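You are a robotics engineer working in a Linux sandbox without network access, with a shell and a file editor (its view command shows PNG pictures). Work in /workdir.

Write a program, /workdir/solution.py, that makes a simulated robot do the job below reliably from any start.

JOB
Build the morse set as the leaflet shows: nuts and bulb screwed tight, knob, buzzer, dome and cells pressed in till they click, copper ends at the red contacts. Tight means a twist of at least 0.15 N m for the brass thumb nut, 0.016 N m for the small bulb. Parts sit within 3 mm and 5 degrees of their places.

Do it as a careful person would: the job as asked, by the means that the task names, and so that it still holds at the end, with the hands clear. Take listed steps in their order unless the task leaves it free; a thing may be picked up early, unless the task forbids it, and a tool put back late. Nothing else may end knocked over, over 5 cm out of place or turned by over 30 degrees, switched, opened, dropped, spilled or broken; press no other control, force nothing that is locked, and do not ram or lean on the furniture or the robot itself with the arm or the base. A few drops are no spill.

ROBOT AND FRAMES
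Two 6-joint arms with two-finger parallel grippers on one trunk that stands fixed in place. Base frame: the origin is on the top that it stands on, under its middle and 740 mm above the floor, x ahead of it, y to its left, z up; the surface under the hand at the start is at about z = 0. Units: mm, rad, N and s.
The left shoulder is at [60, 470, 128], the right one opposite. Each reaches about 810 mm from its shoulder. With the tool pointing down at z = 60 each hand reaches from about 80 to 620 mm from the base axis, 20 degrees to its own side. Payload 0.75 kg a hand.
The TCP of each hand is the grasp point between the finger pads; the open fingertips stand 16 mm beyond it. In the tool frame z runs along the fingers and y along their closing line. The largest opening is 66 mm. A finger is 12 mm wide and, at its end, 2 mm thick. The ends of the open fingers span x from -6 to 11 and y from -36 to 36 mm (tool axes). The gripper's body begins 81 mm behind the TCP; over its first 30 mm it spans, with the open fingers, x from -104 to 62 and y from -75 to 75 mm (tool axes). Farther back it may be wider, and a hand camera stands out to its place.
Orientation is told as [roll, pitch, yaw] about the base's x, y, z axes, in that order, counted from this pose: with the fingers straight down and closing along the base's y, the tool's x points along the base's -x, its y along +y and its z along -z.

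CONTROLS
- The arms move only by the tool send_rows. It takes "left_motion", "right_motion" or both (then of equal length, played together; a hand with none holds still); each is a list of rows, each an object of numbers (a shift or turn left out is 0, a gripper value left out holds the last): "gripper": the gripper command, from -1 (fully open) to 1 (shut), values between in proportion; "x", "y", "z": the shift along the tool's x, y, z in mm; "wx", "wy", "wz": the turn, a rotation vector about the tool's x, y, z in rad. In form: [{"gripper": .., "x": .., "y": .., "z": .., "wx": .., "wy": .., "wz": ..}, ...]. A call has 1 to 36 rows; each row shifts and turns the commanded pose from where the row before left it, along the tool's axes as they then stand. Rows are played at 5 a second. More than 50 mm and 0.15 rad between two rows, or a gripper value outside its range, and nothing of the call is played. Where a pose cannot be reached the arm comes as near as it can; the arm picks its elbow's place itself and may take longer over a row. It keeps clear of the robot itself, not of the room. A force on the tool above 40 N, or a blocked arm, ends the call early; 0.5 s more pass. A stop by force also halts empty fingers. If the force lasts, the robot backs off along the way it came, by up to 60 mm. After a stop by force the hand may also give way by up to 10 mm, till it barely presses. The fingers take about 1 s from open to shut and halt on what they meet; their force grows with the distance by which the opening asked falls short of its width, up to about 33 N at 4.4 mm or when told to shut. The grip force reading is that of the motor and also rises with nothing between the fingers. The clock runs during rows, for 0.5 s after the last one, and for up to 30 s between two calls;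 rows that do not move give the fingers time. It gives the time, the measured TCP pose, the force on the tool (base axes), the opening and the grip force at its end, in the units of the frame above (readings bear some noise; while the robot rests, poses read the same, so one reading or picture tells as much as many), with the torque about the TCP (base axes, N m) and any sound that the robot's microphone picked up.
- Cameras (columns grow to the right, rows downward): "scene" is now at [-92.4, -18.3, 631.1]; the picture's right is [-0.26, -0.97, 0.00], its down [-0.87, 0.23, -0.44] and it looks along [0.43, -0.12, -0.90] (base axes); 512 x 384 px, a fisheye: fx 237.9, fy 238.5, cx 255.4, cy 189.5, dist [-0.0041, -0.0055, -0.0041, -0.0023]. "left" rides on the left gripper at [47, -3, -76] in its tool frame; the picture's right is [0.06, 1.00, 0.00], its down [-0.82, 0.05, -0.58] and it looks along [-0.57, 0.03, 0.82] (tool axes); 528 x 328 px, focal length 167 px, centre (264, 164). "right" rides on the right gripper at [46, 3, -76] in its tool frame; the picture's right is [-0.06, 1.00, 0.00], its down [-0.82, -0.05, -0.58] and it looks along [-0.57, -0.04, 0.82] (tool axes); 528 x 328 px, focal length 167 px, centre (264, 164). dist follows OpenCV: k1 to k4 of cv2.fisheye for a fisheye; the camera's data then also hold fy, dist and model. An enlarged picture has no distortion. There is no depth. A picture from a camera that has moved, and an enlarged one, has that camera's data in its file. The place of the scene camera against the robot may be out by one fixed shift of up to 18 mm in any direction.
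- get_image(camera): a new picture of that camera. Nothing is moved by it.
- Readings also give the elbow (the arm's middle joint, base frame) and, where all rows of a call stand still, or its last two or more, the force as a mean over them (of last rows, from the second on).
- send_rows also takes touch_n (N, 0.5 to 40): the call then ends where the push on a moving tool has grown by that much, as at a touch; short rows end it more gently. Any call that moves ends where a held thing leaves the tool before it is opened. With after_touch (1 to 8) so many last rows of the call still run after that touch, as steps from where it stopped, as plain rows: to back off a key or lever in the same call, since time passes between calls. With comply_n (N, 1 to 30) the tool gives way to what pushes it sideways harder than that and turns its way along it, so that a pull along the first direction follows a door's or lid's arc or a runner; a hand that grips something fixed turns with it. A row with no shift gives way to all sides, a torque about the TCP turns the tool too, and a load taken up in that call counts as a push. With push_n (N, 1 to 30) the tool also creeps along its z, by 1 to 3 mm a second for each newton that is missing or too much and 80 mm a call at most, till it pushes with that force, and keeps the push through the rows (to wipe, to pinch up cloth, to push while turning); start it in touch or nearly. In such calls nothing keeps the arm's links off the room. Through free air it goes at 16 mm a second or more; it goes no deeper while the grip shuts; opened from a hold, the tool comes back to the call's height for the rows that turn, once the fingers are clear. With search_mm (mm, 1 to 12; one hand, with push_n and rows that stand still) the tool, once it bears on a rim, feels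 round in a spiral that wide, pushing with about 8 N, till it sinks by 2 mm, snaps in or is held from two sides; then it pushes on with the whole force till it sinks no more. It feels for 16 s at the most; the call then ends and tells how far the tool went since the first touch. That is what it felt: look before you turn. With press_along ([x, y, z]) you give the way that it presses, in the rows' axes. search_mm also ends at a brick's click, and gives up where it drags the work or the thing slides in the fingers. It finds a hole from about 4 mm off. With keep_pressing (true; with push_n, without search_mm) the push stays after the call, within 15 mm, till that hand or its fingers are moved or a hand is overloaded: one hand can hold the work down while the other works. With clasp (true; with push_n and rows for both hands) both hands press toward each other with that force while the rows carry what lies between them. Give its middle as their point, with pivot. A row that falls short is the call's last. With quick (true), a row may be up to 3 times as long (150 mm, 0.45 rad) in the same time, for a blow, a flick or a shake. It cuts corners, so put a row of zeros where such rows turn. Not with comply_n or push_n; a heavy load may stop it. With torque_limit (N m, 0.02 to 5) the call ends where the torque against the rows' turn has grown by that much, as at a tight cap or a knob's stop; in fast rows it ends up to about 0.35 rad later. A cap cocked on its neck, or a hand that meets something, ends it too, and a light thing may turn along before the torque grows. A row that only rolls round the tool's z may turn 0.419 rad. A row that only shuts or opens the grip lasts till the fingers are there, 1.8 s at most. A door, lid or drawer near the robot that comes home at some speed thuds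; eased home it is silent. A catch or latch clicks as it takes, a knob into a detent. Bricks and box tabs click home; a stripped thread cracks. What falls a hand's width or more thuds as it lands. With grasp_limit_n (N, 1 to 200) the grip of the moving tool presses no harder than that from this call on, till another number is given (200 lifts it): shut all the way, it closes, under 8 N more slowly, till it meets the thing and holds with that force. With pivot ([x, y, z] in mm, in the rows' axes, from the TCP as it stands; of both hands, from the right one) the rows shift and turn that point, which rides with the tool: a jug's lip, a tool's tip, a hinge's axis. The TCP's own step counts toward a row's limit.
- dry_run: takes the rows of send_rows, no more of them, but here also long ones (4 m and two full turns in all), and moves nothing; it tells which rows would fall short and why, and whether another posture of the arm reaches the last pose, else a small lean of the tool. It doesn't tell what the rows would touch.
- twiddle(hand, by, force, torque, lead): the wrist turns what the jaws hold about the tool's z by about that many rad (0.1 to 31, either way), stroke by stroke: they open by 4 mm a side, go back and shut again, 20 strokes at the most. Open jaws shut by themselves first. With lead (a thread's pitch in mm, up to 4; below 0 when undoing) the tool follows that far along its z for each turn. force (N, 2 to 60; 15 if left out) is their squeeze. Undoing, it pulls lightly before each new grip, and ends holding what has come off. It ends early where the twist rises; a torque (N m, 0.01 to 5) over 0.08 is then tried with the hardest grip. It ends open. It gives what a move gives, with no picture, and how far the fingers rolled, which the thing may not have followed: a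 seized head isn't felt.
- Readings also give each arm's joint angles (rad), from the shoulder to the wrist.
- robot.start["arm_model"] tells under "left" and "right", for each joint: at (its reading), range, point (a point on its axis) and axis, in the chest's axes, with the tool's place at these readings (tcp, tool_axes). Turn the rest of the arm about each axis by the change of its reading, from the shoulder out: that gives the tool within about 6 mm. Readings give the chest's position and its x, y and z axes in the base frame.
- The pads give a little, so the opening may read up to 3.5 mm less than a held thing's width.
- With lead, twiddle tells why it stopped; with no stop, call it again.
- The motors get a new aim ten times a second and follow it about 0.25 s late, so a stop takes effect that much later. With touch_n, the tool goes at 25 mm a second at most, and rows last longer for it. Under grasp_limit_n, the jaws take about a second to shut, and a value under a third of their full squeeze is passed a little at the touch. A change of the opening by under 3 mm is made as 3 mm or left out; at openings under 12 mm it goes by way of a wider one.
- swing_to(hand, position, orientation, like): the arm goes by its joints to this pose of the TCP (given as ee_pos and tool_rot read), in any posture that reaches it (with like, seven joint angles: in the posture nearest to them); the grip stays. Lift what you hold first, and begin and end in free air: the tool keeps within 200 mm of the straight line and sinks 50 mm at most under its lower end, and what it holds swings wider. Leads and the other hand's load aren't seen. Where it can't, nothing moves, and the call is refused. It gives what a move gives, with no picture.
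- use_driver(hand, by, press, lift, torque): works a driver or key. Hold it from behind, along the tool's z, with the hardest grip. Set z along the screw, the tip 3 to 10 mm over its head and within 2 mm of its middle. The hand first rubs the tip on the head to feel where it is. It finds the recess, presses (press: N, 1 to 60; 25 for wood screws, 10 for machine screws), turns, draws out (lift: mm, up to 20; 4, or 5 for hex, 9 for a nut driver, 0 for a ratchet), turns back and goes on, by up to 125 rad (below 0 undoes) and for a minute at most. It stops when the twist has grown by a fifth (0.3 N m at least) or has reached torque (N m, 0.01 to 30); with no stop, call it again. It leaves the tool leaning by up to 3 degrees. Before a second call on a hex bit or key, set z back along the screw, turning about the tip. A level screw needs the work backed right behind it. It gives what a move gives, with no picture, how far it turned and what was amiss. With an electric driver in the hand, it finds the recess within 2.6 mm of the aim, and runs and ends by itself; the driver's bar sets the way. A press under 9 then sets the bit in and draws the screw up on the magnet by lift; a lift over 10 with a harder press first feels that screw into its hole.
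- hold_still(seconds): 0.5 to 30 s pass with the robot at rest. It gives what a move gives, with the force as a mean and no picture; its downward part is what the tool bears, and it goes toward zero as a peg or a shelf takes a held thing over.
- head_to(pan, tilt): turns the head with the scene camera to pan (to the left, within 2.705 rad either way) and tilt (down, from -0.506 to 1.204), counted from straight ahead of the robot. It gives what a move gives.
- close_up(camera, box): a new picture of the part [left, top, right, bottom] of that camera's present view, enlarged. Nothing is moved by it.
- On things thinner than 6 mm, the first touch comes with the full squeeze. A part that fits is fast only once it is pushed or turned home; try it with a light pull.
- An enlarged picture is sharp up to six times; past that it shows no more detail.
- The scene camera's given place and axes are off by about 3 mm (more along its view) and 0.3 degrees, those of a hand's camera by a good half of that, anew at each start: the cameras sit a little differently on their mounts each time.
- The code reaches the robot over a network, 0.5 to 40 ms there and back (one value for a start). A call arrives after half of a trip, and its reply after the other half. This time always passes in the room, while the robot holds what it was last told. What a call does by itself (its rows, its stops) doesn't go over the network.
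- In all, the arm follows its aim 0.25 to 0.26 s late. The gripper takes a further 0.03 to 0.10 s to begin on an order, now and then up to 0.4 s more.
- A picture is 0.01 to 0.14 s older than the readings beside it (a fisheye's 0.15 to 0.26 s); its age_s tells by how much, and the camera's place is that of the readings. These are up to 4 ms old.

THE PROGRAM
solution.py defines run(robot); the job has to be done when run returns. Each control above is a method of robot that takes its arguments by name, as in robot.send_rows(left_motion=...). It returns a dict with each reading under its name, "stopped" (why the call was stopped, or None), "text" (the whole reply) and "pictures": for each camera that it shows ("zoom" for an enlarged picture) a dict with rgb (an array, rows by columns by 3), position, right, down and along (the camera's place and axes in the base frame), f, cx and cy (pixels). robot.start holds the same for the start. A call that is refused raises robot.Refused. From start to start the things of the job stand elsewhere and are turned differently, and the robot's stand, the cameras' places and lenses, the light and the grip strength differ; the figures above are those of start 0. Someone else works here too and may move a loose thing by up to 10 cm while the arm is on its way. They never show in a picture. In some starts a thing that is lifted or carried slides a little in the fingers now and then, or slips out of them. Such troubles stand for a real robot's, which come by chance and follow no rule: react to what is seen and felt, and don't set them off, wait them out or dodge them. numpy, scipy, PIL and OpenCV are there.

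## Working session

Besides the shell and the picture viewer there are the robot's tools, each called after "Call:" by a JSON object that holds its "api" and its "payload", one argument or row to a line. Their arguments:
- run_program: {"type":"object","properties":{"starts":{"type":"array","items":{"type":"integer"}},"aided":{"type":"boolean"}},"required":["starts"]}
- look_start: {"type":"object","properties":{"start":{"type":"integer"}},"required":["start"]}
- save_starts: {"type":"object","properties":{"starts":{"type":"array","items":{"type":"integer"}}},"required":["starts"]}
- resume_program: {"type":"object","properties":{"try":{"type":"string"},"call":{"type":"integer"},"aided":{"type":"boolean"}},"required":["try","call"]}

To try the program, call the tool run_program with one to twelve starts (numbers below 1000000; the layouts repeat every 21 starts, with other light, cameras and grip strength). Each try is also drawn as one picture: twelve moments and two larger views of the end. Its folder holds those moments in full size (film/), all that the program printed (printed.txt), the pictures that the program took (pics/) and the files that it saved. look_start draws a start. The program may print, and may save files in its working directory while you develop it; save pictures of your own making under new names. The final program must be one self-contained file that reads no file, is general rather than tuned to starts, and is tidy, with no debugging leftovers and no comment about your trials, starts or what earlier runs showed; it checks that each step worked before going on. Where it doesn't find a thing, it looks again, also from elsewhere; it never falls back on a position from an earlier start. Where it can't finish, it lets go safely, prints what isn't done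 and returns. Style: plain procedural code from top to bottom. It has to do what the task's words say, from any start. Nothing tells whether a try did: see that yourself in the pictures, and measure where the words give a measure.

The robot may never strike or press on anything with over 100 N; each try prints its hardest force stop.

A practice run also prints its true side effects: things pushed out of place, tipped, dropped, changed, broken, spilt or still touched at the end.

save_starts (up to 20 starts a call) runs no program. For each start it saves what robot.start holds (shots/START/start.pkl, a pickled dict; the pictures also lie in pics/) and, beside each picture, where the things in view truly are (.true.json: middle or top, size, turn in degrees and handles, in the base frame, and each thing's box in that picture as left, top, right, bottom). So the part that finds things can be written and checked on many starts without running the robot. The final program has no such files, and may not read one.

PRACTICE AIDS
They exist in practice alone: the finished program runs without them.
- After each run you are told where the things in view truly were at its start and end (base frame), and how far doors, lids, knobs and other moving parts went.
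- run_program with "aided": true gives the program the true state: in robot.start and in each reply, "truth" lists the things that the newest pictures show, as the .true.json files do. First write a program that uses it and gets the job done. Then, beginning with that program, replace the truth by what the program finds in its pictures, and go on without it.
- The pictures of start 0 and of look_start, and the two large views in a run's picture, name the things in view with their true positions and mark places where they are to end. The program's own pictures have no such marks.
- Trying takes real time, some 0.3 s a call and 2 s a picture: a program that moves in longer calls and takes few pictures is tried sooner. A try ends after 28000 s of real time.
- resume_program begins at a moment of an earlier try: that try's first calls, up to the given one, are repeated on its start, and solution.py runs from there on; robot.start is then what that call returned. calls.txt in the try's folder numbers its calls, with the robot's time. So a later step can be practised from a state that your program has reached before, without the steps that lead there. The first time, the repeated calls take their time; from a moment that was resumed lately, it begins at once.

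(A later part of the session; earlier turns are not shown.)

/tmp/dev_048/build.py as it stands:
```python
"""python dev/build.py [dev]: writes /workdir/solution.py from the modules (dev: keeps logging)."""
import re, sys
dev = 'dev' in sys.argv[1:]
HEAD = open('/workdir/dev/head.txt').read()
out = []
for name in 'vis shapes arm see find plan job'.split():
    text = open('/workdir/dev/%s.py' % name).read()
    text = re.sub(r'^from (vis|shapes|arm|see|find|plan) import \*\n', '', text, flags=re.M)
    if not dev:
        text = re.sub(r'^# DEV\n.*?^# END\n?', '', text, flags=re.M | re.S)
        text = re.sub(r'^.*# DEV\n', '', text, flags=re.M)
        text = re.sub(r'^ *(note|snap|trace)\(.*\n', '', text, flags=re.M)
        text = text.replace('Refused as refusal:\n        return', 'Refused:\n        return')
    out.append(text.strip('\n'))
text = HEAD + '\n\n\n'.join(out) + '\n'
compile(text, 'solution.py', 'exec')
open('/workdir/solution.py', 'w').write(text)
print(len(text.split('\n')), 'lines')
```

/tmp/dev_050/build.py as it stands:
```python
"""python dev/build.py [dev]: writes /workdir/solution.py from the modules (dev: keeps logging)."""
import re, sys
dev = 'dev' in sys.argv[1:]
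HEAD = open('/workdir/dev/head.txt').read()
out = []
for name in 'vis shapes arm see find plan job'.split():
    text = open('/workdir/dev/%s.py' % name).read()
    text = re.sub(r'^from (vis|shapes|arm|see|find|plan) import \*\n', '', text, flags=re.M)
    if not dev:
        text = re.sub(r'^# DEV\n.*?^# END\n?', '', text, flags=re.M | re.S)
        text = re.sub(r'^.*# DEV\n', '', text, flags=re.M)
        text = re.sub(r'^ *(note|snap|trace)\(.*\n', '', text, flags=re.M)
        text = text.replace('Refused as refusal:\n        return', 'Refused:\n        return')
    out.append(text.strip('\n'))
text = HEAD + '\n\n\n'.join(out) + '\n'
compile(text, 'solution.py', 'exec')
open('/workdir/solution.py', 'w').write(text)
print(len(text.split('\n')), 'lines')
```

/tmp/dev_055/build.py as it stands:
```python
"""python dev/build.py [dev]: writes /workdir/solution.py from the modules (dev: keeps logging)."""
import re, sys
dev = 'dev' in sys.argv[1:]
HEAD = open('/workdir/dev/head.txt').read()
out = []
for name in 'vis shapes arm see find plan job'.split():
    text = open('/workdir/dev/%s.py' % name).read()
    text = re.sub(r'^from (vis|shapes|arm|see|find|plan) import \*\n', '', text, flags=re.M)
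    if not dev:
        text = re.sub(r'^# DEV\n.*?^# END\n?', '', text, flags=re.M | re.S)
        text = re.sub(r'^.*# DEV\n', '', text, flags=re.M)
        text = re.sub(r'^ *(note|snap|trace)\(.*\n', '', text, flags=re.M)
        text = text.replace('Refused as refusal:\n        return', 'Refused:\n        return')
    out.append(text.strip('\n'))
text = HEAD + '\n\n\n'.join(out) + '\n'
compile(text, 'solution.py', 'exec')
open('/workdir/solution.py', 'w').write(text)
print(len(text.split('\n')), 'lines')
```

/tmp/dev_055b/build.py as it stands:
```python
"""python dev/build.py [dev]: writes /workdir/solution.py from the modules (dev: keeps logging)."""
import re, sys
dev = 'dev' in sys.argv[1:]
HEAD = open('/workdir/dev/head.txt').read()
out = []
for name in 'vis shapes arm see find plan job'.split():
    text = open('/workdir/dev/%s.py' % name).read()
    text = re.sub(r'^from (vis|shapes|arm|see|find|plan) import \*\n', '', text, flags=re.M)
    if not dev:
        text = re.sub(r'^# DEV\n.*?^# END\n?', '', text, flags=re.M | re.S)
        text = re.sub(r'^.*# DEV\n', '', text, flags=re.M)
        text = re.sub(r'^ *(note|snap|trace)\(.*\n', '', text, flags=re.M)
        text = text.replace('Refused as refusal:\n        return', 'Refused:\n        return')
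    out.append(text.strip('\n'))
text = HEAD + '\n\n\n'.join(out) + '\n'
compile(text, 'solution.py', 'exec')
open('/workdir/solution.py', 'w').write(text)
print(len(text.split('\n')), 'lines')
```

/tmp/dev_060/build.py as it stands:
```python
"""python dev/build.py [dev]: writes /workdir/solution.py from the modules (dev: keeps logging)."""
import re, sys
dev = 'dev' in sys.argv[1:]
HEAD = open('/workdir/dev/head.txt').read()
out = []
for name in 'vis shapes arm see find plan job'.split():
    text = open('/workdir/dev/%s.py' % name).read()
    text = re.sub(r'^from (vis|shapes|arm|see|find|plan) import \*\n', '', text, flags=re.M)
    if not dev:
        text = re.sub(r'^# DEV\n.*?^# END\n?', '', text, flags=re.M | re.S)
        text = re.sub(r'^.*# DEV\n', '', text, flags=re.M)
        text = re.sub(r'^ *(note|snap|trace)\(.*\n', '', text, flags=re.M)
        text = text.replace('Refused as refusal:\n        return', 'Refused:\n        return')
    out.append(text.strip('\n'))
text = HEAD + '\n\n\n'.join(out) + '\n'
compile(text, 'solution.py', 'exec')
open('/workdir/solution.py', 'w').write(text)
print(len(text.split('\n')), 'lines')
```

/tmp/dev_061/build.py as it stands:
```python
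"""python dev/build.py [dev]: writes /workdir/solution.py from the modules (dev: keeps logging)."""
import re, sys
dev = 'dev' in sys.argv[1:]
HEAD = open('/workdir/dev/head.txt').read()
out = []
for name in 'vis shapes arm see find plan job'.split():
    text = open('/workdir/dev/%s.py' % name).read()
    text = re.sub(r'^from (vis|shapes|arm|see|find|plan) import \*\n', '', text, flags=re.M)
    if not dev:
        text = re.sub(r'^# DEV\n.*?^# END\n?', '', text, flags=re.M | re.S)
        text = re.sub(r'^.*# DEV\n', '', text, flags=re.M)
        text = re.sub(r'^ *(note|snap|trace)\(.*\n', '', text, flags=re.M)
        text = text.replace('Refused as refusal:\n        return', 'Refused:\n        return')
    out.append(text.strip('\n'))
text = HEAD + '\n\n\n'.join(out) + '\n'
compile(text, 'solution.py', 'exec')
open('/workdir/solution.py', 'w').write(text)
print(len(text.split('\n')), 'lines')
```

```bash
cd /workdir; cat dev/find.py
```

```text
from see import *

# ---------------------------------------------------------------- finding things on the table

GRID = 2.0
TABLE = np.stack(np.meshgrid(np.arange(-60, 520, GRID), np.arange(-560, 560, GRID), indexing='ij'), -1)


def likeness(colours):
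    """How much each colour looks like each material, from 0 to 1."""
    def features(rgb):
        return np.log(rgb + 20) @ np.array([[0.15, 1, 0], [0.15, -1, 0.8], [0.15, 0, -0.8]])

    a, b = features(colours.astype(np.float32)), features(PALETTE)
    distance = (a ** 2).sum(-1)[..., None] - 2 * a @ b.T + (b ** 2).sum(-1)
    weights = np.exp(-distance / 0.04)
    weights[..., [DARK, BLACK]] = weights[..., [DARK, BLACK]].max(-1, keepdims=True)
    return (weights / np.maximum(weights.max(-1, keepdims=True), 0.05)).astype(np.float32)


def margin_in(picture, points):
    """How many pixels inside the picture's border these points lie."""
    pixels = project(picture, points)
    return np.minimum(pixels, picture['rgb'].shape[1::-1] - pixels).min(-1)


def from_above(bodies, spots):
    """The height and the material of what lies uppermost at these spots (x, y)."""
    rays = np.column_stack([spots / 1e6, -np.ones(len(spots))])
    depth, material, _ = cast_rays(bodies, pose(1e6 * UP), rays)
    return 1e6 - depth, material


def top_view(pictures, height):
    """The materials at this height, seen from straight above; later pictures cover earlier ones."""
    points = np.concatenate([TABLE, np.full_like(TABLE[..., :1], height)], -1)
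    view = np.zeros(points.shape, np.float32)
    for picture in pictures:
        shown = margin_in(picture, points) > 2
        view[shown] = colours_at(picture, project(picture, points))[shown]
    return likeness(view)


def stencils(shape, rest):
    """For each material a filter that answers to the shape from above, and against more of the same around it."""
    half = int(np.linalg.norm(corners_of(shape, rest)[:, :2], axis=1).max() / GRID) + 6
    steps = np.arange(-half, half + 1) * GRID
    spots = np.stack(np.meshgrid(steps, steps, indexing='ij'), -1).reshape(-1, 2)
    height, material = (values.reshape(len(steps), -1) for values in from_above([(shape, rest)], spots))
    inside, counts = np.isfinite(height).astype(np.uint8), np.bincount(material[material != ANY])
    band = cv2.dilate(inside, np.ones((9, 9))) > cv2.dilate(inside, np.ones((3, 3)))
    filters = {m: (material == m) / np.sqrt(counts[m]) / np.sqrt(counts).sum() for m in np.flatnonzero(counts > 0.02 * counts.sum())}
    filters[counts.argmax()] = filters[counts.argmax()] - 0.7 * band / band.sum()
    return filters


def candidates(view, shape, rest, turns, count, allowed=True, apart=20):
    """The places and turns at which the top view looks most like the shape."""
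    filters, scores = stencils(shape, rest), []
    for turn in turns:
        score = 0
        for material, stencil in filters.items():
            middle = (len(stencil) - 1) / 2
            spin = cv2.getRotationMatrix2D((middle, middle), np.degrees(turn), 1)
            score = score + cv2.filter2D(view[..., material], -1, cv2.warpAffine(stencil, spin, stencil.shape),
                                         borderType=cv2.BORDER_CONSTANT)
        scores.append(score)
    best, which = np.max(scores, 0) * allowed, np.argmax(scores, 0)
    found = []
    for _ in range(count):
        cell = np.unravel_index(best.argmax(), best.shape)
        found.append(pose((*TABLE[cell], 0), (0, 0, turns[which[cell]])) @ rest)
        best[np.linalg.norm(TABLE - TABLE[cell], axis=-1) < apart] = -1
    return found


def agreement(picture, shape, T, others):
    """How far the picture shows the shape's colours. Where it is hidden, or like what is behind it, that tells little."""
    pixels = project(picture, corners_of(shape, T))
    spots = np.stack(np.meshgrid(*np.linspace(pixels.min(0), pixels.max(0), 40).T), -1)
    rays = rays_at(picture, spots.reshape(-1, 2))
    (depth, material, _), (other_depth, behind, _) = (cast_rays(bodies, picture['pose'], rays) for bodies in ([(shape, T)], others))
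    colours = colours_at(picture, spots).reshape(-1, 3)
    alike = likeness(colours)
    alike[colours[:, 0] > 240, BRASS] = 1  # brass glares
    own = np.isfinite(depth) & (material != ANY)
    telling = ((material != behind) & (other_depth > depth - 1.5))[own]
    scores = alike[own, material[own]] / max(1, own.sum())
    return scores[telling].sum() + scores[~telling].sum() * min(0.4, 2.5 * scores[telling].sum())


def best_picture(pictures, shape, T):
    return max(pictures, key=lambda picture: min(margin_in(picture, corners_of(shape, T)).min(), 5) * picture['f'])


def confirm(pictures, shape, guess, around, height_doubt=2.0, tilt_doubt=0.3):
    """Fits a candidate to the pictures; gives its merit and its pose."""
    spread = level_scatter(shape, guess, (10, 10, height_doubt), (tilt_doubt, tilt_doubt, max(8, tilt_doubt)))
    T = slide_shape(pictures[0], shape, guess, 6, around, 1.0)[0]
    reaches = (4, 3, 2, 1.5) + (1.5, 1, 0.8) * (tilt_doubt > 1)
    T, share, _ = fit_shape(pictures, shape, guess, spread, around, reaches, T)
    return share * np.mean([agreement(picture, shape, T, around) for picture in pictures]), T


def slide_in_all(pictures, shape, T, around, reach):
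    """Slides the shape up to reach (mm) across each picture; gives a score, and the pose where these sightings meet."""
    middle, total, stiffness, pull = middle_of(shape, T), 0, 0.003 * np.eye(3), np.zeros(3)
    for picture in pictures:
        pixels = reach * picture['f'] / depth_in(picture, middle)
        U, score = slide_shape(picture, shape, T, pixels, around, max(1, pixels / 14))
        sight_line = unit(middle_of(shape, U) - eye_of(picture))
        across = np.eye(3) - np.outer(sight_line, sight_line)
        total, stiffness, pull = total + score, stiffness + across, pull + across @ (middle_of(shape, U) - middle)
    return total, pose(np.linalg.solve(stiffness, pull)) @ T


def attitude(sort, T):
    """A part's heading, pitch and roll, leaving out turns about its own axis that do not show."""
    if sort in ROUND:
        return np.array([np.arctan2(T[1, 2], T[0, 2]), tilt_of(T), 0])
    return np.array([heading(T), -np.arcsin(np.clip(T[2, 0], -1, 1)), np.arctan2(T[2, 1], T[2, 2]) * (sort != 'cell')])


def posed(sort, middle, angles):
    """The pose of a part that has its middle here, and this heading, pitch and roll."""
    return pose(middle, Rotation.from_euler('ZYX', angles).as_matrix()) @ pose(-middle_of(SHAPES[sort], np.eye(4)))


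def recognise(pictures, sort, guess, around, reach, count):
    """The merit and the pose of a part within reach (mm) of the guess, which may lie in any way.

    The pose that explains the most edges wins; those in which the part would be at rest on a flat top are favoured."""
    shape, stances = from_afar(SHAPES[sort]), np.radians(STANCES[sort])
    behind = [(body, raised(T, -3)) for body, T in around]  # lowered, lest the ground hide a flat part

    def weighed(favour, merit, T):
        return favour * merit * sum(len(outline(picture, shape, T, behind)['points']) for picture in pictures) ** 0.5, merit, T

    def at_rest(T, stance):
        T = posed(sort, middle_of(shape, T), (attitude(sort, T)[0], *stance))
        return weighed(1, *confirm(pictures, shape, grounded(sort, T, eye_of(pictures[0]), around), behind))

    middles = [middle_of(shape, guess) + x * guess[:3, 0] for x in (range(-48, 49, 24) if sort == 'strip' else [0])]
    slid = [slide_in_all(pictures, shape, posed(sort, middle, angles), behind, reach)
            for middle in middles for angles in np.radians(TUMBLES.get(sort, ANY_TILT)) + (heading(guess), 0, 0)]
    fits = []
    for _, T in sorted(slid, key=lambda found: -found[0])[:count]:
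        fits.append(weighed(0.72 if len(pictures) == 1 else 0.9, *confirm(pictures, shape, T, behind, 4, 12)))
        tilts = attitude(sort, fits[-1][2])[1:]
        fits.append(at_rest(fits[-1][2], stances[np.abs(stances - tilts).sum(1).argmin()]))
    best = max(fits, key=lambda fit: fit[0])
    _, merit, T = max([best] + [at_rest(best[2], stance) for stance in stances], key=lambda fit: fit[0])
    return merit, posed(sort, middle_of(shape, T), attitude(sort, T))


def right_way_round(pictures, T):
    """The strip's pose, or the same with its ends swapped: whichever has its inner hole where the pictures show one."""
    rings = np.array([[(r * np.cos(a), r * np.sin(a), 1) for a in np.arange(16) * np.pi / 8] for r in (1, 2.5, 4, 5.5)])

    def unevenness(U, x):
        colours = np.hstack([colours_at(picture, project(picture, apply(U, rings + (x, 0, 0)))) for picture in pictures])
        return np.abs(contrast(colours[:-1], colours[1:])).mean()

    T = max((T, turned(T, np.pi)), key=lambda U: unevenness(U, -35))
    if unevenness(T, 90) < 0.017:
        raise Trouble('the strip shows no pin, so it lies upside down')
    return T


def heading(T):
    return np.arctan2(T[1, 0], T[0, 0])


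def turned(T, angle):
    return T @ pose(rotation=(0, 0, angle))


def clearance(bodies, others):
    """About how near the edges and middles of these bodies come to the others; below 0 they overlap."""
    points = np.concatenate([apply(T, np.r_[s['points'][::3], [s['middle']]]) for shape, T in bodies for s in shape])
    least = 30.0
    for shape, T in others:
        local = apply(inverse(T), points)
        for s in shape:
            near = local[np.linalg.norm(local - s['middle'], axis=1) < s['radius'] + least]
            if len(near):
                least = min(least, (near @ s['planes'][:, :3].T + s['planes'][:, 3]).max(1).min())
    return least


def obstacles(scene, apart_from=None):
    return ([(TABLE_TOP, np.eye(4)), (assembly(scene), board_pose(scene['place'])), (LEAFLET, scene['leaflet'])]
            + scene['trays'] + [(SHAPES[thing['kind']], thing['pose']) for thing in scene['loose'] if thing is not apart_from])


def settled(shape, T, around, tilt=0.0):
    """The shape's pose once it has sunk onto what is under it, in the lowest place nearby, tilting this far at most."""
    widths = (1, 0.5, 0) if tilt else (1,)
    points = apply(T, np.concatenate([s['points'][::4] * (1, width, 1) for s in shape for width in widths]))
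    middle = middle_of(shape, T)
    shifts = 2.0 * np.array([(x, y) for x in range(-2, 3) for y in range(-2, 3) if abs(x) + abs(y) < 3])
    grounds = from_above(around, (points[:, :2] + shifts[:, None]).reshape(-1, 2))[0].reshape(len(shifts), -1)
    levers = np.column_stack([np.ones(len(points)), points[:, :2] - middle[:2]])
    sinkings = [linprog((1, 0, 0), -levers, points[:, 2] - ground, bounds=[(None, None)] + [(-tilt, tilt)] * 2).x
                if tilt else np.r_[(ground - points[:, 2]).max(), 0, 0] for ground in grounds]
    rise, slope_x, slope_y = min(sinkings, key=lambda sinking: sinking[0])
    return pose(middle + rise * UP, (slope_y, -slope_x, 0)) @ pose(-middle) @ T


def scene_pictures(robot, pan):
    """Three enlarged pictures from the head that cover the work's part of the table."""
    robot.head_to(pan=pan, tilt=1.2)
    whole, pictures = robot.get_image(camera='scene')['pictures']['scene'], []
    for y in (260, -290, 0):
        ray = apply(inverse(camera_pose(whole)), (170, y, 10))
        middle = whole['f'] * np.arctan2(np.hypot(*ray[:2]), ray[2]) * unit(ray[:2]) + (whole['cx'], whole['cy'])
        window = np.r_[middle - 70, middle + 70].round().astype(int).tolist()
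        pictures.append(robot.close_up(camera='scene', box=window)['pictures']['zoom'])
        pictures[-1]['pose'] = camera_pose(pictures[-1])
    CALLS[0] += 5  # DEV
    return pictures


def free_table(scene, pictures):
    """The cells of the top view where things can lie, and which these pictures from one place show."""
    cells, eye = np.concatenate([TABLE, 0 * TABLE[..., :1]], -1), eye_of(pictures[0])
    leaflet = LEAFLET, scene['leaflet'] @ pose((-16, 0, 0))
    allowed = np.isinf(cast_rays([leaflet], pose(eye), cells.reshape(-1, 3) - eye)[0]).reshape(TABLE.shape[:2])
    for middle, radius in ROBOT_FEET:
        allowed &= np.linalg.norm(TABLE - middle, axis=-1) > radius
    return allowed & np.any([margin_in(picture, cells) > 10 for picture in pictures], 0)


def find_board(scene, pictures):
    """Finds the board, the leaflet and the trays. The board's apparent size tells how high the camera truly is."""
    shape, table = assembly(scene), [(TABLE_TOP, np.eye(4))]
    guesses = candidates(top_view(pictures, BOARD_TOP), shape, np.eye(4), np.radians(np.arange(0, 360, 5)), 4)
    fits = [confirm([best_picture(pictures, shape, T)], shape, T, [], 12) for T in guesses + [board_pose(scene['place'])]]
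    merit, board = max(fits, key=lambda fit: fit[0])
    note('scene board', merit, board[:3, 3], np.degrees(heading(board)))
    if merit < 0.4:
        return False
    spots = apply(board, [(x, y, BOARD_TOP) for x in range(-60, 41, 10) for y in (-30, -20, -10)])
    wood = np.median(colours_at(pictures[-1], project(pictures[-1], spots)[None])[0], 0)
    light = scene.setdefault('light', (wood / COLOURS['wood']).astype(np.float32))  # taken once, while the board is bare
    for picture in pictures:
        picture['pose'], picture['smooth'] = raised(picture['pose'], -board[2, 3]), picture['smooth'] / light
    scene['place'], scene['trays'] = np.r_[board[:2, 3], heading(board)], []
    scene['leaflet'] = candidates(top_view(pictures, 0), LEAFLET_FOOT, np.eye(4), np.radians(np.arange(-40, 41, 2)), 1)[0]
    view, allowed = top_view(pictures, 9), free_table(scene, pictures)
    for tray in (KEY_TRAY, LAMP_TRAY):
        guesses = candidates(view, tray, np.eye(4), np.radians(np.arange(-45, 46, 3)), 2, allowed, 150)
        fits = [confirm([best_picture(pictures, tray, T)], tray, T, table, 0.5) for T in guesses]
        merit, T = max(fits, key=lambda fit: fit[0])
        note('scene tray', merit, T[:3, 3], np.degrees(heading(T)))
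        if merit > 0.3:
            scene['trays'].append((tray, board_pose((*T[:2, 3], heading(T)))))
            allowed &= np.linalg.norm(TABLE - T[:2, 3], axis=-1) > 150
    return True


def grounded(sort, T, eye, around):
    """Moves a part along the line of sight until it rests on what is under it."""
    shape, tilt = SHAPES[sort], 0.2 * (sort in ('spacer', 'strip'))
    middle = middle_of(shape, T)
    rise = middle_of(shape, settled(shape, T, around, tilt))[2] - middle[2]
    return settled(shape, pose((middle - eye) * rise / (middle - eye)[2]) @ T, around, tilt)


def sightings(pictures, sort, around, allowed, fallen):
    """Merits and poses of what looks like a part of this kind, which stands upright unless it may have fallen."""
    shape, eye = SHAPES[sort], eye_of(pictures[0])
    rest = pose((STRIP_REST if sort == 'strip' else TRAY_FLOOR - corners_of(shape, np.eye(4))[:, 2].min()) * UP)
    heights = corners_of(shape, rest)[:, 2]
    view = top_view(pictures, 0.7 * heights.max() + 0.3 * heights.min())
    turns = np.radians(np.arange(0, 360, PARTS[sort]['turn step']))
    found = []
    for guess in candidates(view, shape, rest, turns, 14 if len(turns) == 1 else 5, allowed):
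        guess = grounded(sort, guess, eye, around)
        best = [best_picture(pictures, shape, guess)]
        if fallen:
            found.append(recognise(best, sort, guess, around, 12, 3))
        else:
            fits = [confirm(best, shape, turned(guess, a), around) for a in (0, np.pi)[:1 + (PARTS[sort]['alike'] == 1)]]
            found += [(merit, pose(T[:3, 3], (0, 0, heading(T)))) for merit, T in fits]
    return [(merit, grounded(sort, T, eye, around)) for merit, T in found if merit > (0.3 if fallen else 0.4)]


def find_parts(scene, pictures, wanted, fallen):
    """Adds to the loose parts those of the wanted kinds that these pictures show: upright, or else lying in any way."""
    around, allowed, wanted = obstacles(scene), free_table(scene, pictures), list(wanted)
    found = [(merit, T, sort) for sort in dict.fromkeys(wanted) for merit, T in sightings(pictures, sort, around, allowed, fallen)]
    doubts = [0.3 * any(np.linalg.norm((T - U)[:2, 3]) < 20 for U in scene['missed']) for _, T, _ in found]
    for _, (merit, T, sort) in sorted(zip(doubts, found), key=lambda pair: pair[0] - pair[1][0]):
        if sort in wanted and clearance([(SHAPES[sort], T)], around) > -3:
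            note('scene', sort, merit, middle_of(SHAPES[sort], T), np.degrees(attitude(sort, T)))
            scene['loose'].append({'kind': sort, 'pose': T, 'fallen': fallen})
            around.append((SHAPES[sort], T))
            wanted.remove(sort)
```

```bash
cd /workdir && cat dev/vis.py
```

```text
import numpy as np
import cv2
from scipy.optimize import linprog
from scipy.spatial import ConvexHull
from scipy.spatial.transform import Rotation


# ---------------------------------------------------------------- poses

def pose(position=(0, 0, 0), rotation=None):
    T = np.eye(4)
    T[:3, 3] = position
    if rotation is not None:
        T[:3, :3] = rotation if np.ndim(rotation) == 2 else Rotation.from_rotvec(rotation).as_matrix()
    return T


def inverse(T):
    return pose(-T[:3, :3].T @ T[:3, 3], T[:3, :3].T)


def apply(T, points):
    return np.asarray(points, float) @ T[:3, :3].T + T[:3, 3]


def nudged(T, step):
    """The pose after a shift and a turn (six numbers) along its own axes."""
    return T @ pose(step[:3], step[3:])


def gap(A, B):
    """The step that takes pose A to pose B."""
    D = inverse(A) @ B
    return np.r_[D[:3, 3], Rotation.from_matrix(D[:3, :3]).as_rotvec()]


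def carried(T):
    """Turns a small step of one frame into the step of a frame that is fixed to it at T."""
    back = T[:3, :3].T
    return np.block([[back, back @ np.cross(np.eye(3), T[:3, 3]).T], [np.zeros((3, 3)), back]])


def unit(v):
    v = np.asarray(v, float)
    return v / np.maximum(np.linalg.norm(v, axis=-1, keepdims=True), 1e-12)


def camera_pose(picture):
    axes = np.column_stack([picture['right'], picture['down'], picture['along']])
    return pose(picture['position'], Rotation.from_matrix(axes).as_matrix())


# ---------------------------------------------------------------- shapes made of convex solids

COLOURS = {'wood': (178, 127, 72), 'table': (168, 148, 108), 'grey': (152, 154, 153), 'brass': (180, 136, 36),
           'dark': (55, 54, 52), 'black': (15, 15, 15), 'white': (220, 214, 202), 'red': (168, 35, 31),
           'green': (55, 95, 52), 'blue': (44, 70, 126), 'copper': (160, 94, 54), 'glass': (210, 204, 186),
           'any': (0, 0, 0)}
MATERIALS = list(COLOURS)
PALETTE = np.array(list(COLOURS.values()), float)
ANY, BRASS, DARK, BLACK, GLASS, WHITE = map(MATERIALS.index, ('any', 'brass', 'dark', 'black', 'glass', 'white'))


def solid(material, corners, trust=1.0, creases=False):
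    """A convex solid with its faces and with points all along its edges."""
    corners = np.asarray(corners, float)
    hull = ConvexHull(corners)
    planes = hull.equations
    pairs = [(a, b) for a in range(len(planes)) for b in hull.neighbors[a]
             if a < b and planes[a, :3] @ planes[b, :3] < 1 - 1e-7]
    ends = np.array([sorted(set(hull.simplices[a]) & set(hull.simplices[b])) for a, b in pairs])
    order = np.lexsort(ends.T)
    ends, pairs = ends[order], np.array(pairs)[order]
    start, span = corners[ends[:, 0]], corners[ends[:, 1]] - corners[ends[:, 0]]
    count = np.ceil(np.linalg.norm(span, axis=1) / 0.937).astype(int)
    edge = np.repeat(np.arange(len(ends)), count)
    part = np.concatenate([(np.arange(n) + 0.5) / n for n in count])
    normals = planes[pairs[edge]][:, :, :3]
    middle = (corners.min(0) + corners.max(0)) / 2
    return {'material': MATERIALS.index(material), 'trust': trust, 'planes': np.unique(planes.round(6), axis=0),
            'middle': middle, 'radius': np.linalg.norm(corners - middle, axis=1).max(), 'corners': corners,
            'points': start[edge] + part[:, None] * span[edge], 'tangents': unit(span)[edge], 'normals': normals,
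            'sharp': creases & ((normals[:, 0] * normals[:, 1]).sum(1) < 0.75)}


def box(material, xs, ys, zs, **options):
    return solid(material, [(x, y, z) for x in xs for y in ys for z in zs], **options)


def lathe(material, profile, at=(0, 0), sides=40, **options):
    """A turned solid about an upright axis; the profile lists (radius, height)."""
    turn = np.arange(sides) * 2 * np.pi / sides
    grow = 2 / (1 + np.cos(np.pi / sides))
    return solid(material, [(at[0] + grow * r * np.cos(a), at[1] + grow * r * np.sin(a), z)
                            for r, z in profile for a in turn], **options)


def disc(material, radius, z, at=(0, 0), **options):
    return lathe(material, [(radius, z - 0.02), (radius, z + 0.02)], at, **options)


def wire(material, path, z, radius):
    solids = []
    for a, b in zip(path, path[1:]):
        side = unit([a[1] - b[1], b[0] - a[0], 0])
        ring = [radius * (np.cos(t) * side + (0, 0, np.sin(t))) for t in np.arange(8) * np.pi / 4]
        solids.append(solid(material, [np.r_[end, z] + r for end in (a, b) for r in ring]))
    return solids


def placed(shape, T, trust):
    """The shape at this pose, as a piece of a larger shape."""
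    return [solid(MATERIALS[s['material']], apply(T, s['corners']), trust * s['trust'], s['sharp'].any()) for s in shape]


def corners_of(shape, T):
    return apply(T, np.concatenate([s['corners'] for s in shape]))


def middle_of(shape, T):
    corners = corners_of(shape, np.eye(4))
    return apply(T, (corners.min(0) + corners.max(0)) / 2)


def cast_rays(bodies, camera, rays):
    """For rays from a camera, in its axes: depth, material and solid of the first hit among (shape, pose) pairs."""
    depth = np.full(len(rays), np.inf)
    material = np.full(len(rays), ANY)
    owner = np.full(len(rays), -1)
    for shape, T in bodies:
        local = inverse(T) @ camera
        eye, way = local[:3, 3], rays @ local[:3, :3].T
        direction = unit(way)
        for s in shape:
            to = s['middle'] - eye
            near = np.flatnonzero(to @ to - (direction @ to) ** 2 < s['radius'] ** 2)
            if not len(near):
                continue
            slope = way[near] @ s['planes'][:, :3].T
            slope[np.abs(slope) < 1e-12] = 1e-12
            t = -(s['planes'][:, :3] @ eye + s['planes'][:, 3]) / slope
            enter, leave = np.where(slope < 0, t, 0).max(1), np.where(slope > 0, t, np.inf).min(1)
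            hit = (enter < leave) & (enter < depth[near])
            depth[near[hit]], material[near[hit]], owner[near[hit]] = enter[hit], s['material'], id(s)
    return depth, material, owner


# ---------------------------------------------------------------- fitting a shape to pictures

def eye_of(picture):
    return picture['pose'][:3, 3]


def depth_in(picture, points):
    return (points - eye_of(picture)) @ picture['pose'][:3, 2]


def project(picture, points):
    seen = apply(inverse(picture['pose']), points)
    return picture['f'] * seen[..., :2] / np.maximum(seen[..., 2:], 1e-6) + (picture['cx'], picture['cy'])


def rays_at(picture, pixels):
    flat = (np.asarray(pixels, float) - (picture['cx'], picture['cy'])) / picture['f']
    return np.concatenate([flat, np.ones_like(flat[..., :1])], -1)


def colours_at(picture, pixels):
    if 'smooth' not in picture:
        picture['smooth'] = cv2.GaussianBlur(picture['rgb'].astype(np.float32), (0, 0), 0.6)
    return cv2.remap(picture['smooth'], (pixels - 0.5).astype(np.float32), None, cv2.INTER_LINEAR,
                     borderMode=cv2.BORDER_REPLICATE)


def contrast(a, b):
    """The step from colour a to colour b, as brightness and two hues, whatever the light."""
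    return (b - a) / (a + b + 30) @ np.array([[0.33, 1, -0.5], [0.34, 0, 1], [0.33, -1, -0.5]], np.float32)


def outline(picture, shape, T, others=(), spacing=4.0):
    """Points on the shape's edges that this picture should show, with the colour step across each."""
    eye = apply(inverse(T), eye_of(picture))
    chosen = []
    for number, s in enumerate(shape):
        if s['trust'] > 0:
            facing = np.einsum('nij,nj->ni', s['normals'], eye - s['points']) > 0
            keep = np.flatnonzero((facing[:, 0] != facing[:, 1]) | (s['sharp'] & facing[:, 0]))
            labels = np.tile((number, s['trust']), (len(keep), 1))
            chosen.append(np.column_stack([s['points'][keep], s['tangents'][keep], labels]))
    chosen = np.concatenate(chosen)
    points = apply(T, chosen[:, :3])
    pixels, far = project(picture, points), depth_in(picture, points)
    along = project(picture, points + 0.1 * chosen[:, 3:6] @ T[:3, :3].T) - pixels
    size = picture['rgb'].shape[1::-1]
    keep = np.flatnonzero((far > 15) & (pixels > 4).all(1) & (pixels < np.subtract(size, 4)).all(1)
                          & (np.linalg.norm(along, axis=1) > 0.02 * picture['f'] / np.abs(far)))
    across = unit(along)[:, ::-1] * (1, -1)
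    cells = np.column_stack([pixels // spacing, chosen[:, 6], chosen[:, 2] // 1.5])[keep]
    keep = keep[np.unique(cells, axis=0, return_index=True)[1]]
    chosen, far, pixels, across = chosen[keep], far[keep], pixels[keep], across[keep]
    reach = np.maximum(1.0, 0.25 * picture['f'] / far)[:, None] * across
    rays = rays_at(picture, np.concatenate([pixels - reach, pixels + reach, pixels]))
    depth, material, owner = (v.reshape(3, -1) for v in cast_rays([(shape, T), *others], picture['pose'], rays))
    own = owner[:2] == np.array([id(s) for s in shape])[chosen[:, 6].astype(int)]
    alike = material[0] == material[1]
    keep = own.any(0) & (depth[2] > far - 1.0) & (own.all(0) | ~alike)
    step = contrast(PALETTE[material[0]], PALETTE[material[1]])
    step[(material[:2] == BRASS).any(0), 0] *= 0.4
    step[alike | np.isin(material[:2], (ANY, GLASS)).any(0)] = 0
    return {'points': chosen[keep, :3], 'pixels': pixels[keep], 'across': across[keep], 'step': unit(step[keep]),
            'trust': chosen[keep, 7] * np.where(alike[keep], 0.5, 1), 'depth': far[keep]}


def edge_strength(change, step):
    expected = step.any(-1)
    return np.where(expected, (change * step).sum(-1), np.linalg.norm(change, axis=-1))


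def find_edges(picture, marks, reach):
    """For each outline point: how far across the picture's edge lies (pixels), and how clear it is."""
    offsets = np.arange(-np.ceil(reach) - 3, np.ceil(reach) + 3.1, 0.5)
    line = marks['pixels'][:, None] + offsets[:, None] * marks['across'][:, None]
    side = marks['across'][:, None, ::-1] * (1, -1)
    profile = sum(colours_at(picture, line + k * side) for k in (-1, 0, 1)) / 3
    before, after = profile[:, :-4], profile[:, 4:]
    strength = edge_strength(contrast(before, after), marks['step'][:, None])
    steep = strength * (before + after + 30).mean(-1)
    offsets = offsets[2:-2]
    peak = (steep[:, 1:-1] >= steep[:, :-2]) & (steep[:, 1:-1] > steep[:, 2:])
    merit = peak * np.tanh(strength[:, 1:-1] / 0.25) * np.exp(-0.7 * (offsets[1:-1] / reach) ** 2)
    best, row = merit.argmax(1) + 1, np.arange(len(merit))
    low, mid, high = (steep[row, best + k] for k in (-1, 0, 1))
    shift = offsets[best] + 0.25 * np.clip((high - low) / np.maximum(2 * mid - low - high, 1e-6), -1, 1)
    return shift, np.clip((strength[row, best] - 0.025) / 0.08, 0, 1) * (merit.max(1) > 0)


def edge_slopes(picture, marks, T):
    """How each outline point moves across its edge for each of the six steps of the pose."""
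    in_camera = inverse(picture['pose']) @ T
    seen = apply(in_camera, marks['points'])
    lean = -(marks['across'] * seen[:, :2]).sum(1) / seen[:, 2]
    pull = (np.column_stack([marks['across'], lean]) * picture['f'] / seen[:, 2:]) @ in_camera[:3, :3]
    return np.column_stack([pull, np.cross(marks['points'], pull)])


def fit_shape(pictures, shape, guess, spread, others=(), reaches=(4, 2, 1, 0.6, 0.6), start=None):
    """Fits a shape's pose to pictures; those from different places cannot agree quite so closely.

    spread is the covariance of the guess; reaches are the search widths in mm.
    Gives the pose, the share of its outline that was found, and the fit's information matrix."""
    T = guess if start is None else start
    prior = np.linalg.inv(spread)
    slack = 0.12 + 0.003 * np.linalg.norm(eye_of(pictures[0]) - eye_of(pictures[-1]))
    share, information = 0.0, np.zeros((6, 6))
    for reach in reaches:
        slopes, shifts, weights, noise, width, trust = [], [], [], [], [], []
        for picture in pictures:
            marks = outline(picture, shape, T, others)
            if len(marks['points']):
                scale = picture['f'] / marks['depth']
                pixels = max(1.5, reach * np.median(scale))
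                shift, clear = find_edges(picture, marks, pixels)
                slopes.append(edge_slopes(picture, marks, T))
                shifts.append(shift)
                weights.append(clear * marks['trust'])
                trust.append(marks['trust'])
                noise.append(np.hypot(0.45, slack * scale))
                width.append(np.full(len(shift), pixels))
        if not slopes:
            return T, 0.0, information
        J, shift, weight, noise, width, trust = map(np.concatenate, (slopes, shifts, weights, noise, width, trust))
        step, offset = np.zeros(6), gap(guess, T)
        for soften in (1.0, 0.7, 0.5, 0.35, 0.25, 0.2):
            scale = np.maximum(noise, soften * width)
            w = weight / (1 + ((shift - J @ step) / scale) ** 2) ** 2 / (2 * np.maximum(noise, 0.1 * width)) ** 2
            information = J.T @ (w[:, None] * J)
            step = np.linalg.solve(information + prior, J.T @ (w * shift) - prior @ offset)
        share = ((weight > 0.3 * trust) * trust * (np.abs(shift - J @ step) < 2.2 * noise)).sum() / trust.sum()
        T = nudged(T, step)
    return T, share, information


def slide_shape(picture, shape, T, reach, others=(), stride=1.5):
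    """The pose after the shift across the view, of up to reach pixels, that fits best; and its score."""
    marks = outline(picture, shape, T, others)
    if len(marks['points']) < 8:
        return T, 0.0
    some = np.linspace(0, len(marks['points']) - 1, min(250, len(marks['points']))).astype(int)
    grid = np.arange(-reach, reach + 0.1, stride)
    shifts = np.stack(np.meshgrid(grid, grid), -1).reshape(-1, 2)
    at, across = marks['pixels'][some, None] + shifts, 1.3 * stride * marks['across'][some, None]
    change = contrast(colours_at(picture, at - across), colours_at(picture, at + across))
    score = marks['trust'][some] @ np.tanh(edge_strength(change, marks['step'][some, None]) / 0.2)
    middle = marks['pixels'][some].mean(0)
    turn = np.cross(unit(rays_at(picture, middle)), unit(rays_at(picture, middle + shifts[score.argmax()])))
    return picture['pose'] @ pose(rotation=turn) @ inverse(picture['pose']) @ T, score.max() / marks['trust'][some].sum()
```

```bash
cd /workdir && ls -d runs/*start29 runs/*start30 runs/*start8 runs/*start9; python - <<'E'
import glob,cv2,numpy as np,os
ims=[]
for d in sorted(glob.glob('/workdir/runs/051_*')+glob.glob('/workdir/runs/061_*')+glob.glob('/workdir/runs/*start29')+glob.glob('/workdir/runs/*start30')):
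    s=sorted(glob.glob(d+'/snap/*.jpg'))
    im=cv2.imread(s[-2]); im=cv2.resize(im,(396,246),interpolation=cv2.INTER_AREA)
    cv2.putText(im,d[14:],(4,240),0,0.5,(255,255,255),1); ims.append(im)
while len(ims)%4: ims.append(ims[0]*0)
cv2.imwrite('/workdir/tmp/a.png',np.vstack([np.hstack(ims[i:i+4]) for i in range(0,len(ims),4)]))
print(len(ims))
E
```

```text
runs/026_start8
runs/044_start8
runs/044_start9
runs/045_start29
runs/045_start30
runs/049_start8
runs/050_start9
runs/054_start9
runs/055_start8
runs/056_start8
runs/057_start8
runs/060_start9
24
```

View /workdir/tmp/a.png

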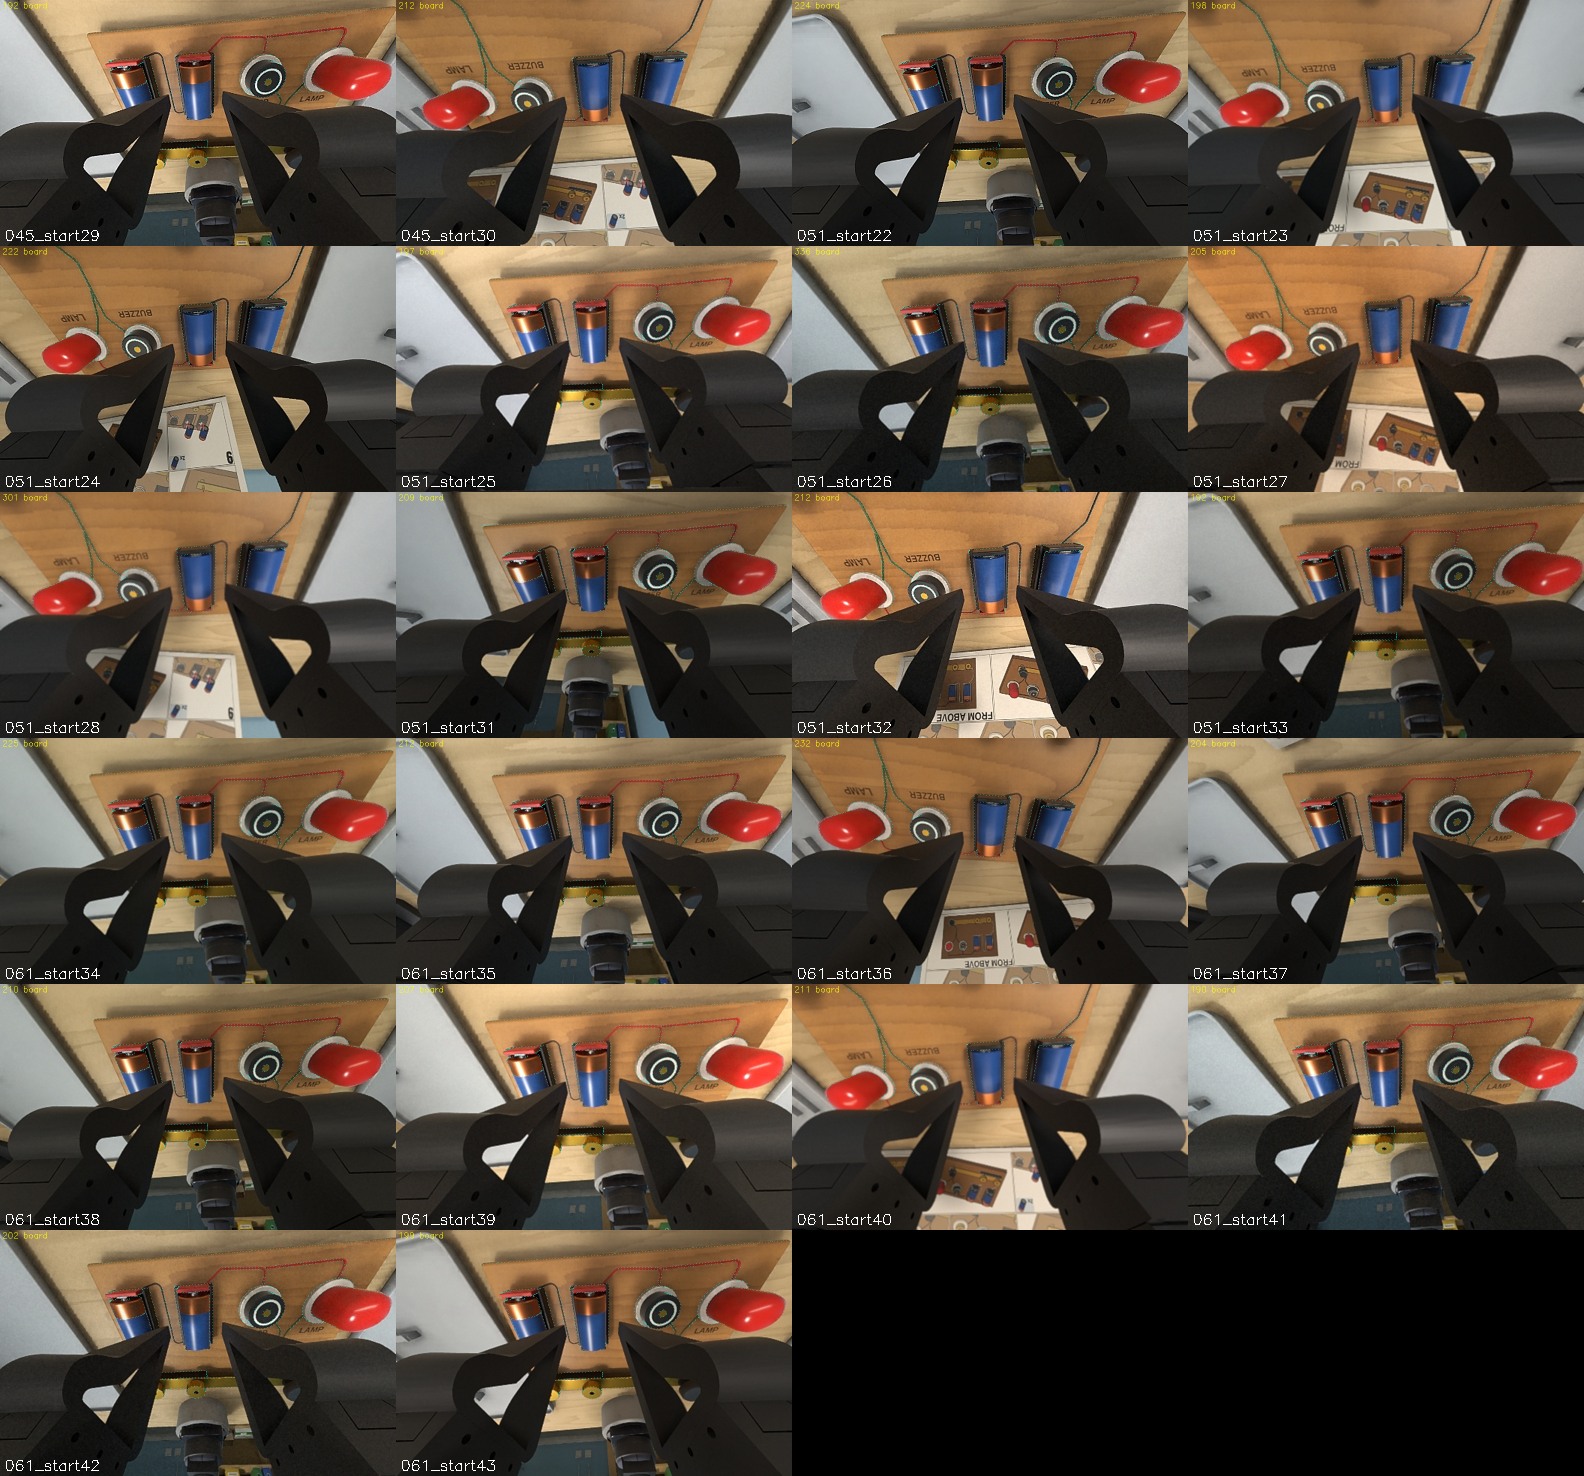

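```bash
cd /workdir && python dev/build.py && cat > tmp/lint.py <<'E'
import ast,re,sys,collections
src=open('/workdir/solution.py').read(); tree=ast.parse(src)
L=src.split('\n')
print('long', sum(len(l)>120 for l in L), 'max', max(map(len,L)))
if 'v' in sys.argv:
    for i,l in enumerate(L):
        if len(l)>120: print(i+1,len(l),l.strip()[:70])
loads=collections.Counter(n.id for n in ast.walk(tree) if isinstance(n,ast.Name) and isinstance(n.ctx,ast.Load))
for n in tree.body:
    names=[n.name] if isinstance(n,(ast.FunctionDef,ast.ClassDef)) else [t.id for x in getattr(n,'targets',[]) for t in ast.walk(x) if isinstance(t,ast.Name)]
    for k in names:
        if not loads[k] and k!='run': print('unused global',k)
    if isinstance(n,ast.FunctionDef):
        st={x.id for x in ast.walk(n) if isinstance(x,ast.Name) and isinstance(x.ctx,ast.Store)}|{a.arg for x in ast.walk(n) if isinstance(x,ast.arguments) for a in x.args}
        ld={x.id for x in ast.walk(n) if isinstance(x,ast.Name) and isinstance(x.ctx,ast.Load)}
        u=st-ld-{'_'}
        if u: print('unused local',n.name,u)
        import builtins
        glob={m.name for m in tree.body if isinstance(m,(ast.FunctionDef,ast.ClassDef))}|{t.id for m in tree.body for x in getattr(m,'targets',[]) for t in ast.walk(x) if isinstance(t,ast.Name)}|{'np','cv2','linprog','ConvexHull','Rotation'}
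        inner={x.name for x in ast.walk(n) if isinstance(x,ast.FunctionDef)}|{x.name for x in ast.walk(n) if isinstance(x,ast.ExceptHandler)}|{a.arg for x in ast.walk(n) if isinstance(x,ast.arguments) for a in [x.vararg,x.kwarg] if a}
        und=ld-st-glob-inner-set(dir(builtins))
        if und: print('undefined',n.name,und)
        sh=st&glob
        if sh: print('shadows',n.name,sh)
print('no doc:',[n.name for n in tree.body if isinstance(n,ast.FunctionDef) and not ast.get_docstring(n)])
print(re.findall(r'\n\n\n\n+|[ \t]+\n',src))
E
python tmp/lint.py v
```

```text
1872 lines
long 36 max 138
117 121 return [solid(MATERIALS[s['material']], apply(T, s['corners']), trust 
300 121 return picture['pose'] @ pose(rotation=turn) @ inverse(picture['pose']
327 122 shape += [box('dark', (x + side * 13.65, x + side * 16.38), (y - 28.65
348 121 """Both fingers in the tool's frame, as they pass through these openin
349 123 wedge = [(x, y, 16) for x in (-1.1, 8.9) for y in (-0.08, 1.4)] + [(x,
350 122 root = [(x, y, z) for x, z, inner, outer in [(-17, -24, 4, 19), (18, -
351 121 (32, -48, 5, 25), (32, -58, 5, 25), (20, -74, 6, 25), (-20, -74, 6, 25
353 123 return [solid(material, [(x, side * (y + opening / 2), z) for opening 
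368 133 LAMP_TRAY = (tray_shape(109, 84) + [box('grey', (30, 70), (y - 1.5, y 
371 129 GRIPPER_BODY = [box('any', (-104, 62), (-75, 75), (-130, -81), trust=0
382 122 lathe('brass', [(7.3, 0.1), (7.3, 4.5)], sides=24), disc('any', 7.4, 0
394 123 lying('grey', [(3.3, 23.05), (3.3, 25.2)], trust=0.3), lying('grey', [
427 138 'buzzer': [((0, 0, 10), 90, 0, 19)], 'bulb': [((0, 0, 8), 0, 0, 10.5)]
438 127 NUT_TWIST, BULB_TWIST = 0.2, 0.07  # the least twist of the wrist (N m
806 125 turns = [pose(camera[:3, 3], angle * UP) @ pose(-camera[:3, 3]) @ gues
832 125 return [dict(s, trust=float(s['trust'] > 0), material=WHITE if s['mate
895 133 filters = {m: (material == m) / np.sqrt(counts[m]) / np.sqrt(counts).s
921 122 """How far the picture shows the shape's colours. Where it is hidden, 
925 132 (depth, material, _), (other_depth, behind, _) = (cast_rays(bodies, pi
980 127 return favour * merit * sum(len(outline(picture, shape, T, behind)['po
1004 121 colours = np.hstack([colours_at(picture, project(picture, apply(U, rin
1036 127 + scene['trays'] + [(SHAPES[thing['kind']], thing['pose']) for thing i
1080 122 fits = [confirm([best_picture(pictures, shape, T)], shape, T, [], 12) 
1086 121 light = scene.setdefault('light', (wood / COLOURS['wood']).astype(np.f
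1090 122 scene['leaflet'] = candidates(top_view(pictures, 0), LEAFLET_FOOT, np.
1124 121 fits = [confirm(best, shape, turned(guess, a), around) for a in (0, np
1132 131 found = [(merit, T, sort) for sort in dict.fromkeys(wanted) for merit,
1155 121 """The height at which the hand and its load, which may droop, pass ov
1226 124 if joints[0][2] < ease['elbow'] or not all(within_reach(arm, U, q, 0.0
1256 124 return [T for T in ways if tilt_of(T @ grip['pose'], -UP) < 1.1 and (c
1264 128 hands = [(finger_shape(grip['open'], grip['width'] + 2), U @ grip['pos
1295 123 chosen = [next((T for _, T in end if workable(arms, arm, T @ grip['pos
1322 129 choices = [(None, True, EASY), (None, True, FAIR), (0, True, FAIR), (N
1323 126 choices += [(tilt - less, False, TIGHT) for less in np.radians([90, 70
1433 125 views = [(0, pointing_down((spot[0] - back, spot[1], 190), yaw)) for y
1500 129 fits, slid = [fit(0, (0.5, 0.25, 0.3), (0.3, 0.4, 0.3), (1, 0.6, 0.5),
undefined move {'opening'}
unused local look_at_part {'information'}
shadows grips_for {'play'}
no doc: ['pose', 'inverse', 'apply', 'unit', 'camera_pose', 'box', 'disc', 'wire', 'corners_of', 'middle_of', 'eye_of', 'depth_in', 'project', 'rays_at', 'colours_at', 'edge_strength', 'board_shape', 'tray_shape', 'read_pose', 'raised', 'solve_joints', 'take_reading', 'command', 'after_stop', 'as_row', 'jaws', 'move', 'relax', 'set_fingers', 'camera_at', 'kind', 'board_pose', 'track_board', 'best_picture', 'heading', 'turned', 'obstacles', 'yaw_of', 'travel', 'park', 'take_over', 'forget', 'holds', 'check_grip', 'let_go', 'press_home', 'screw_home', 'fit_part', 'run', 'build']
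[]
```

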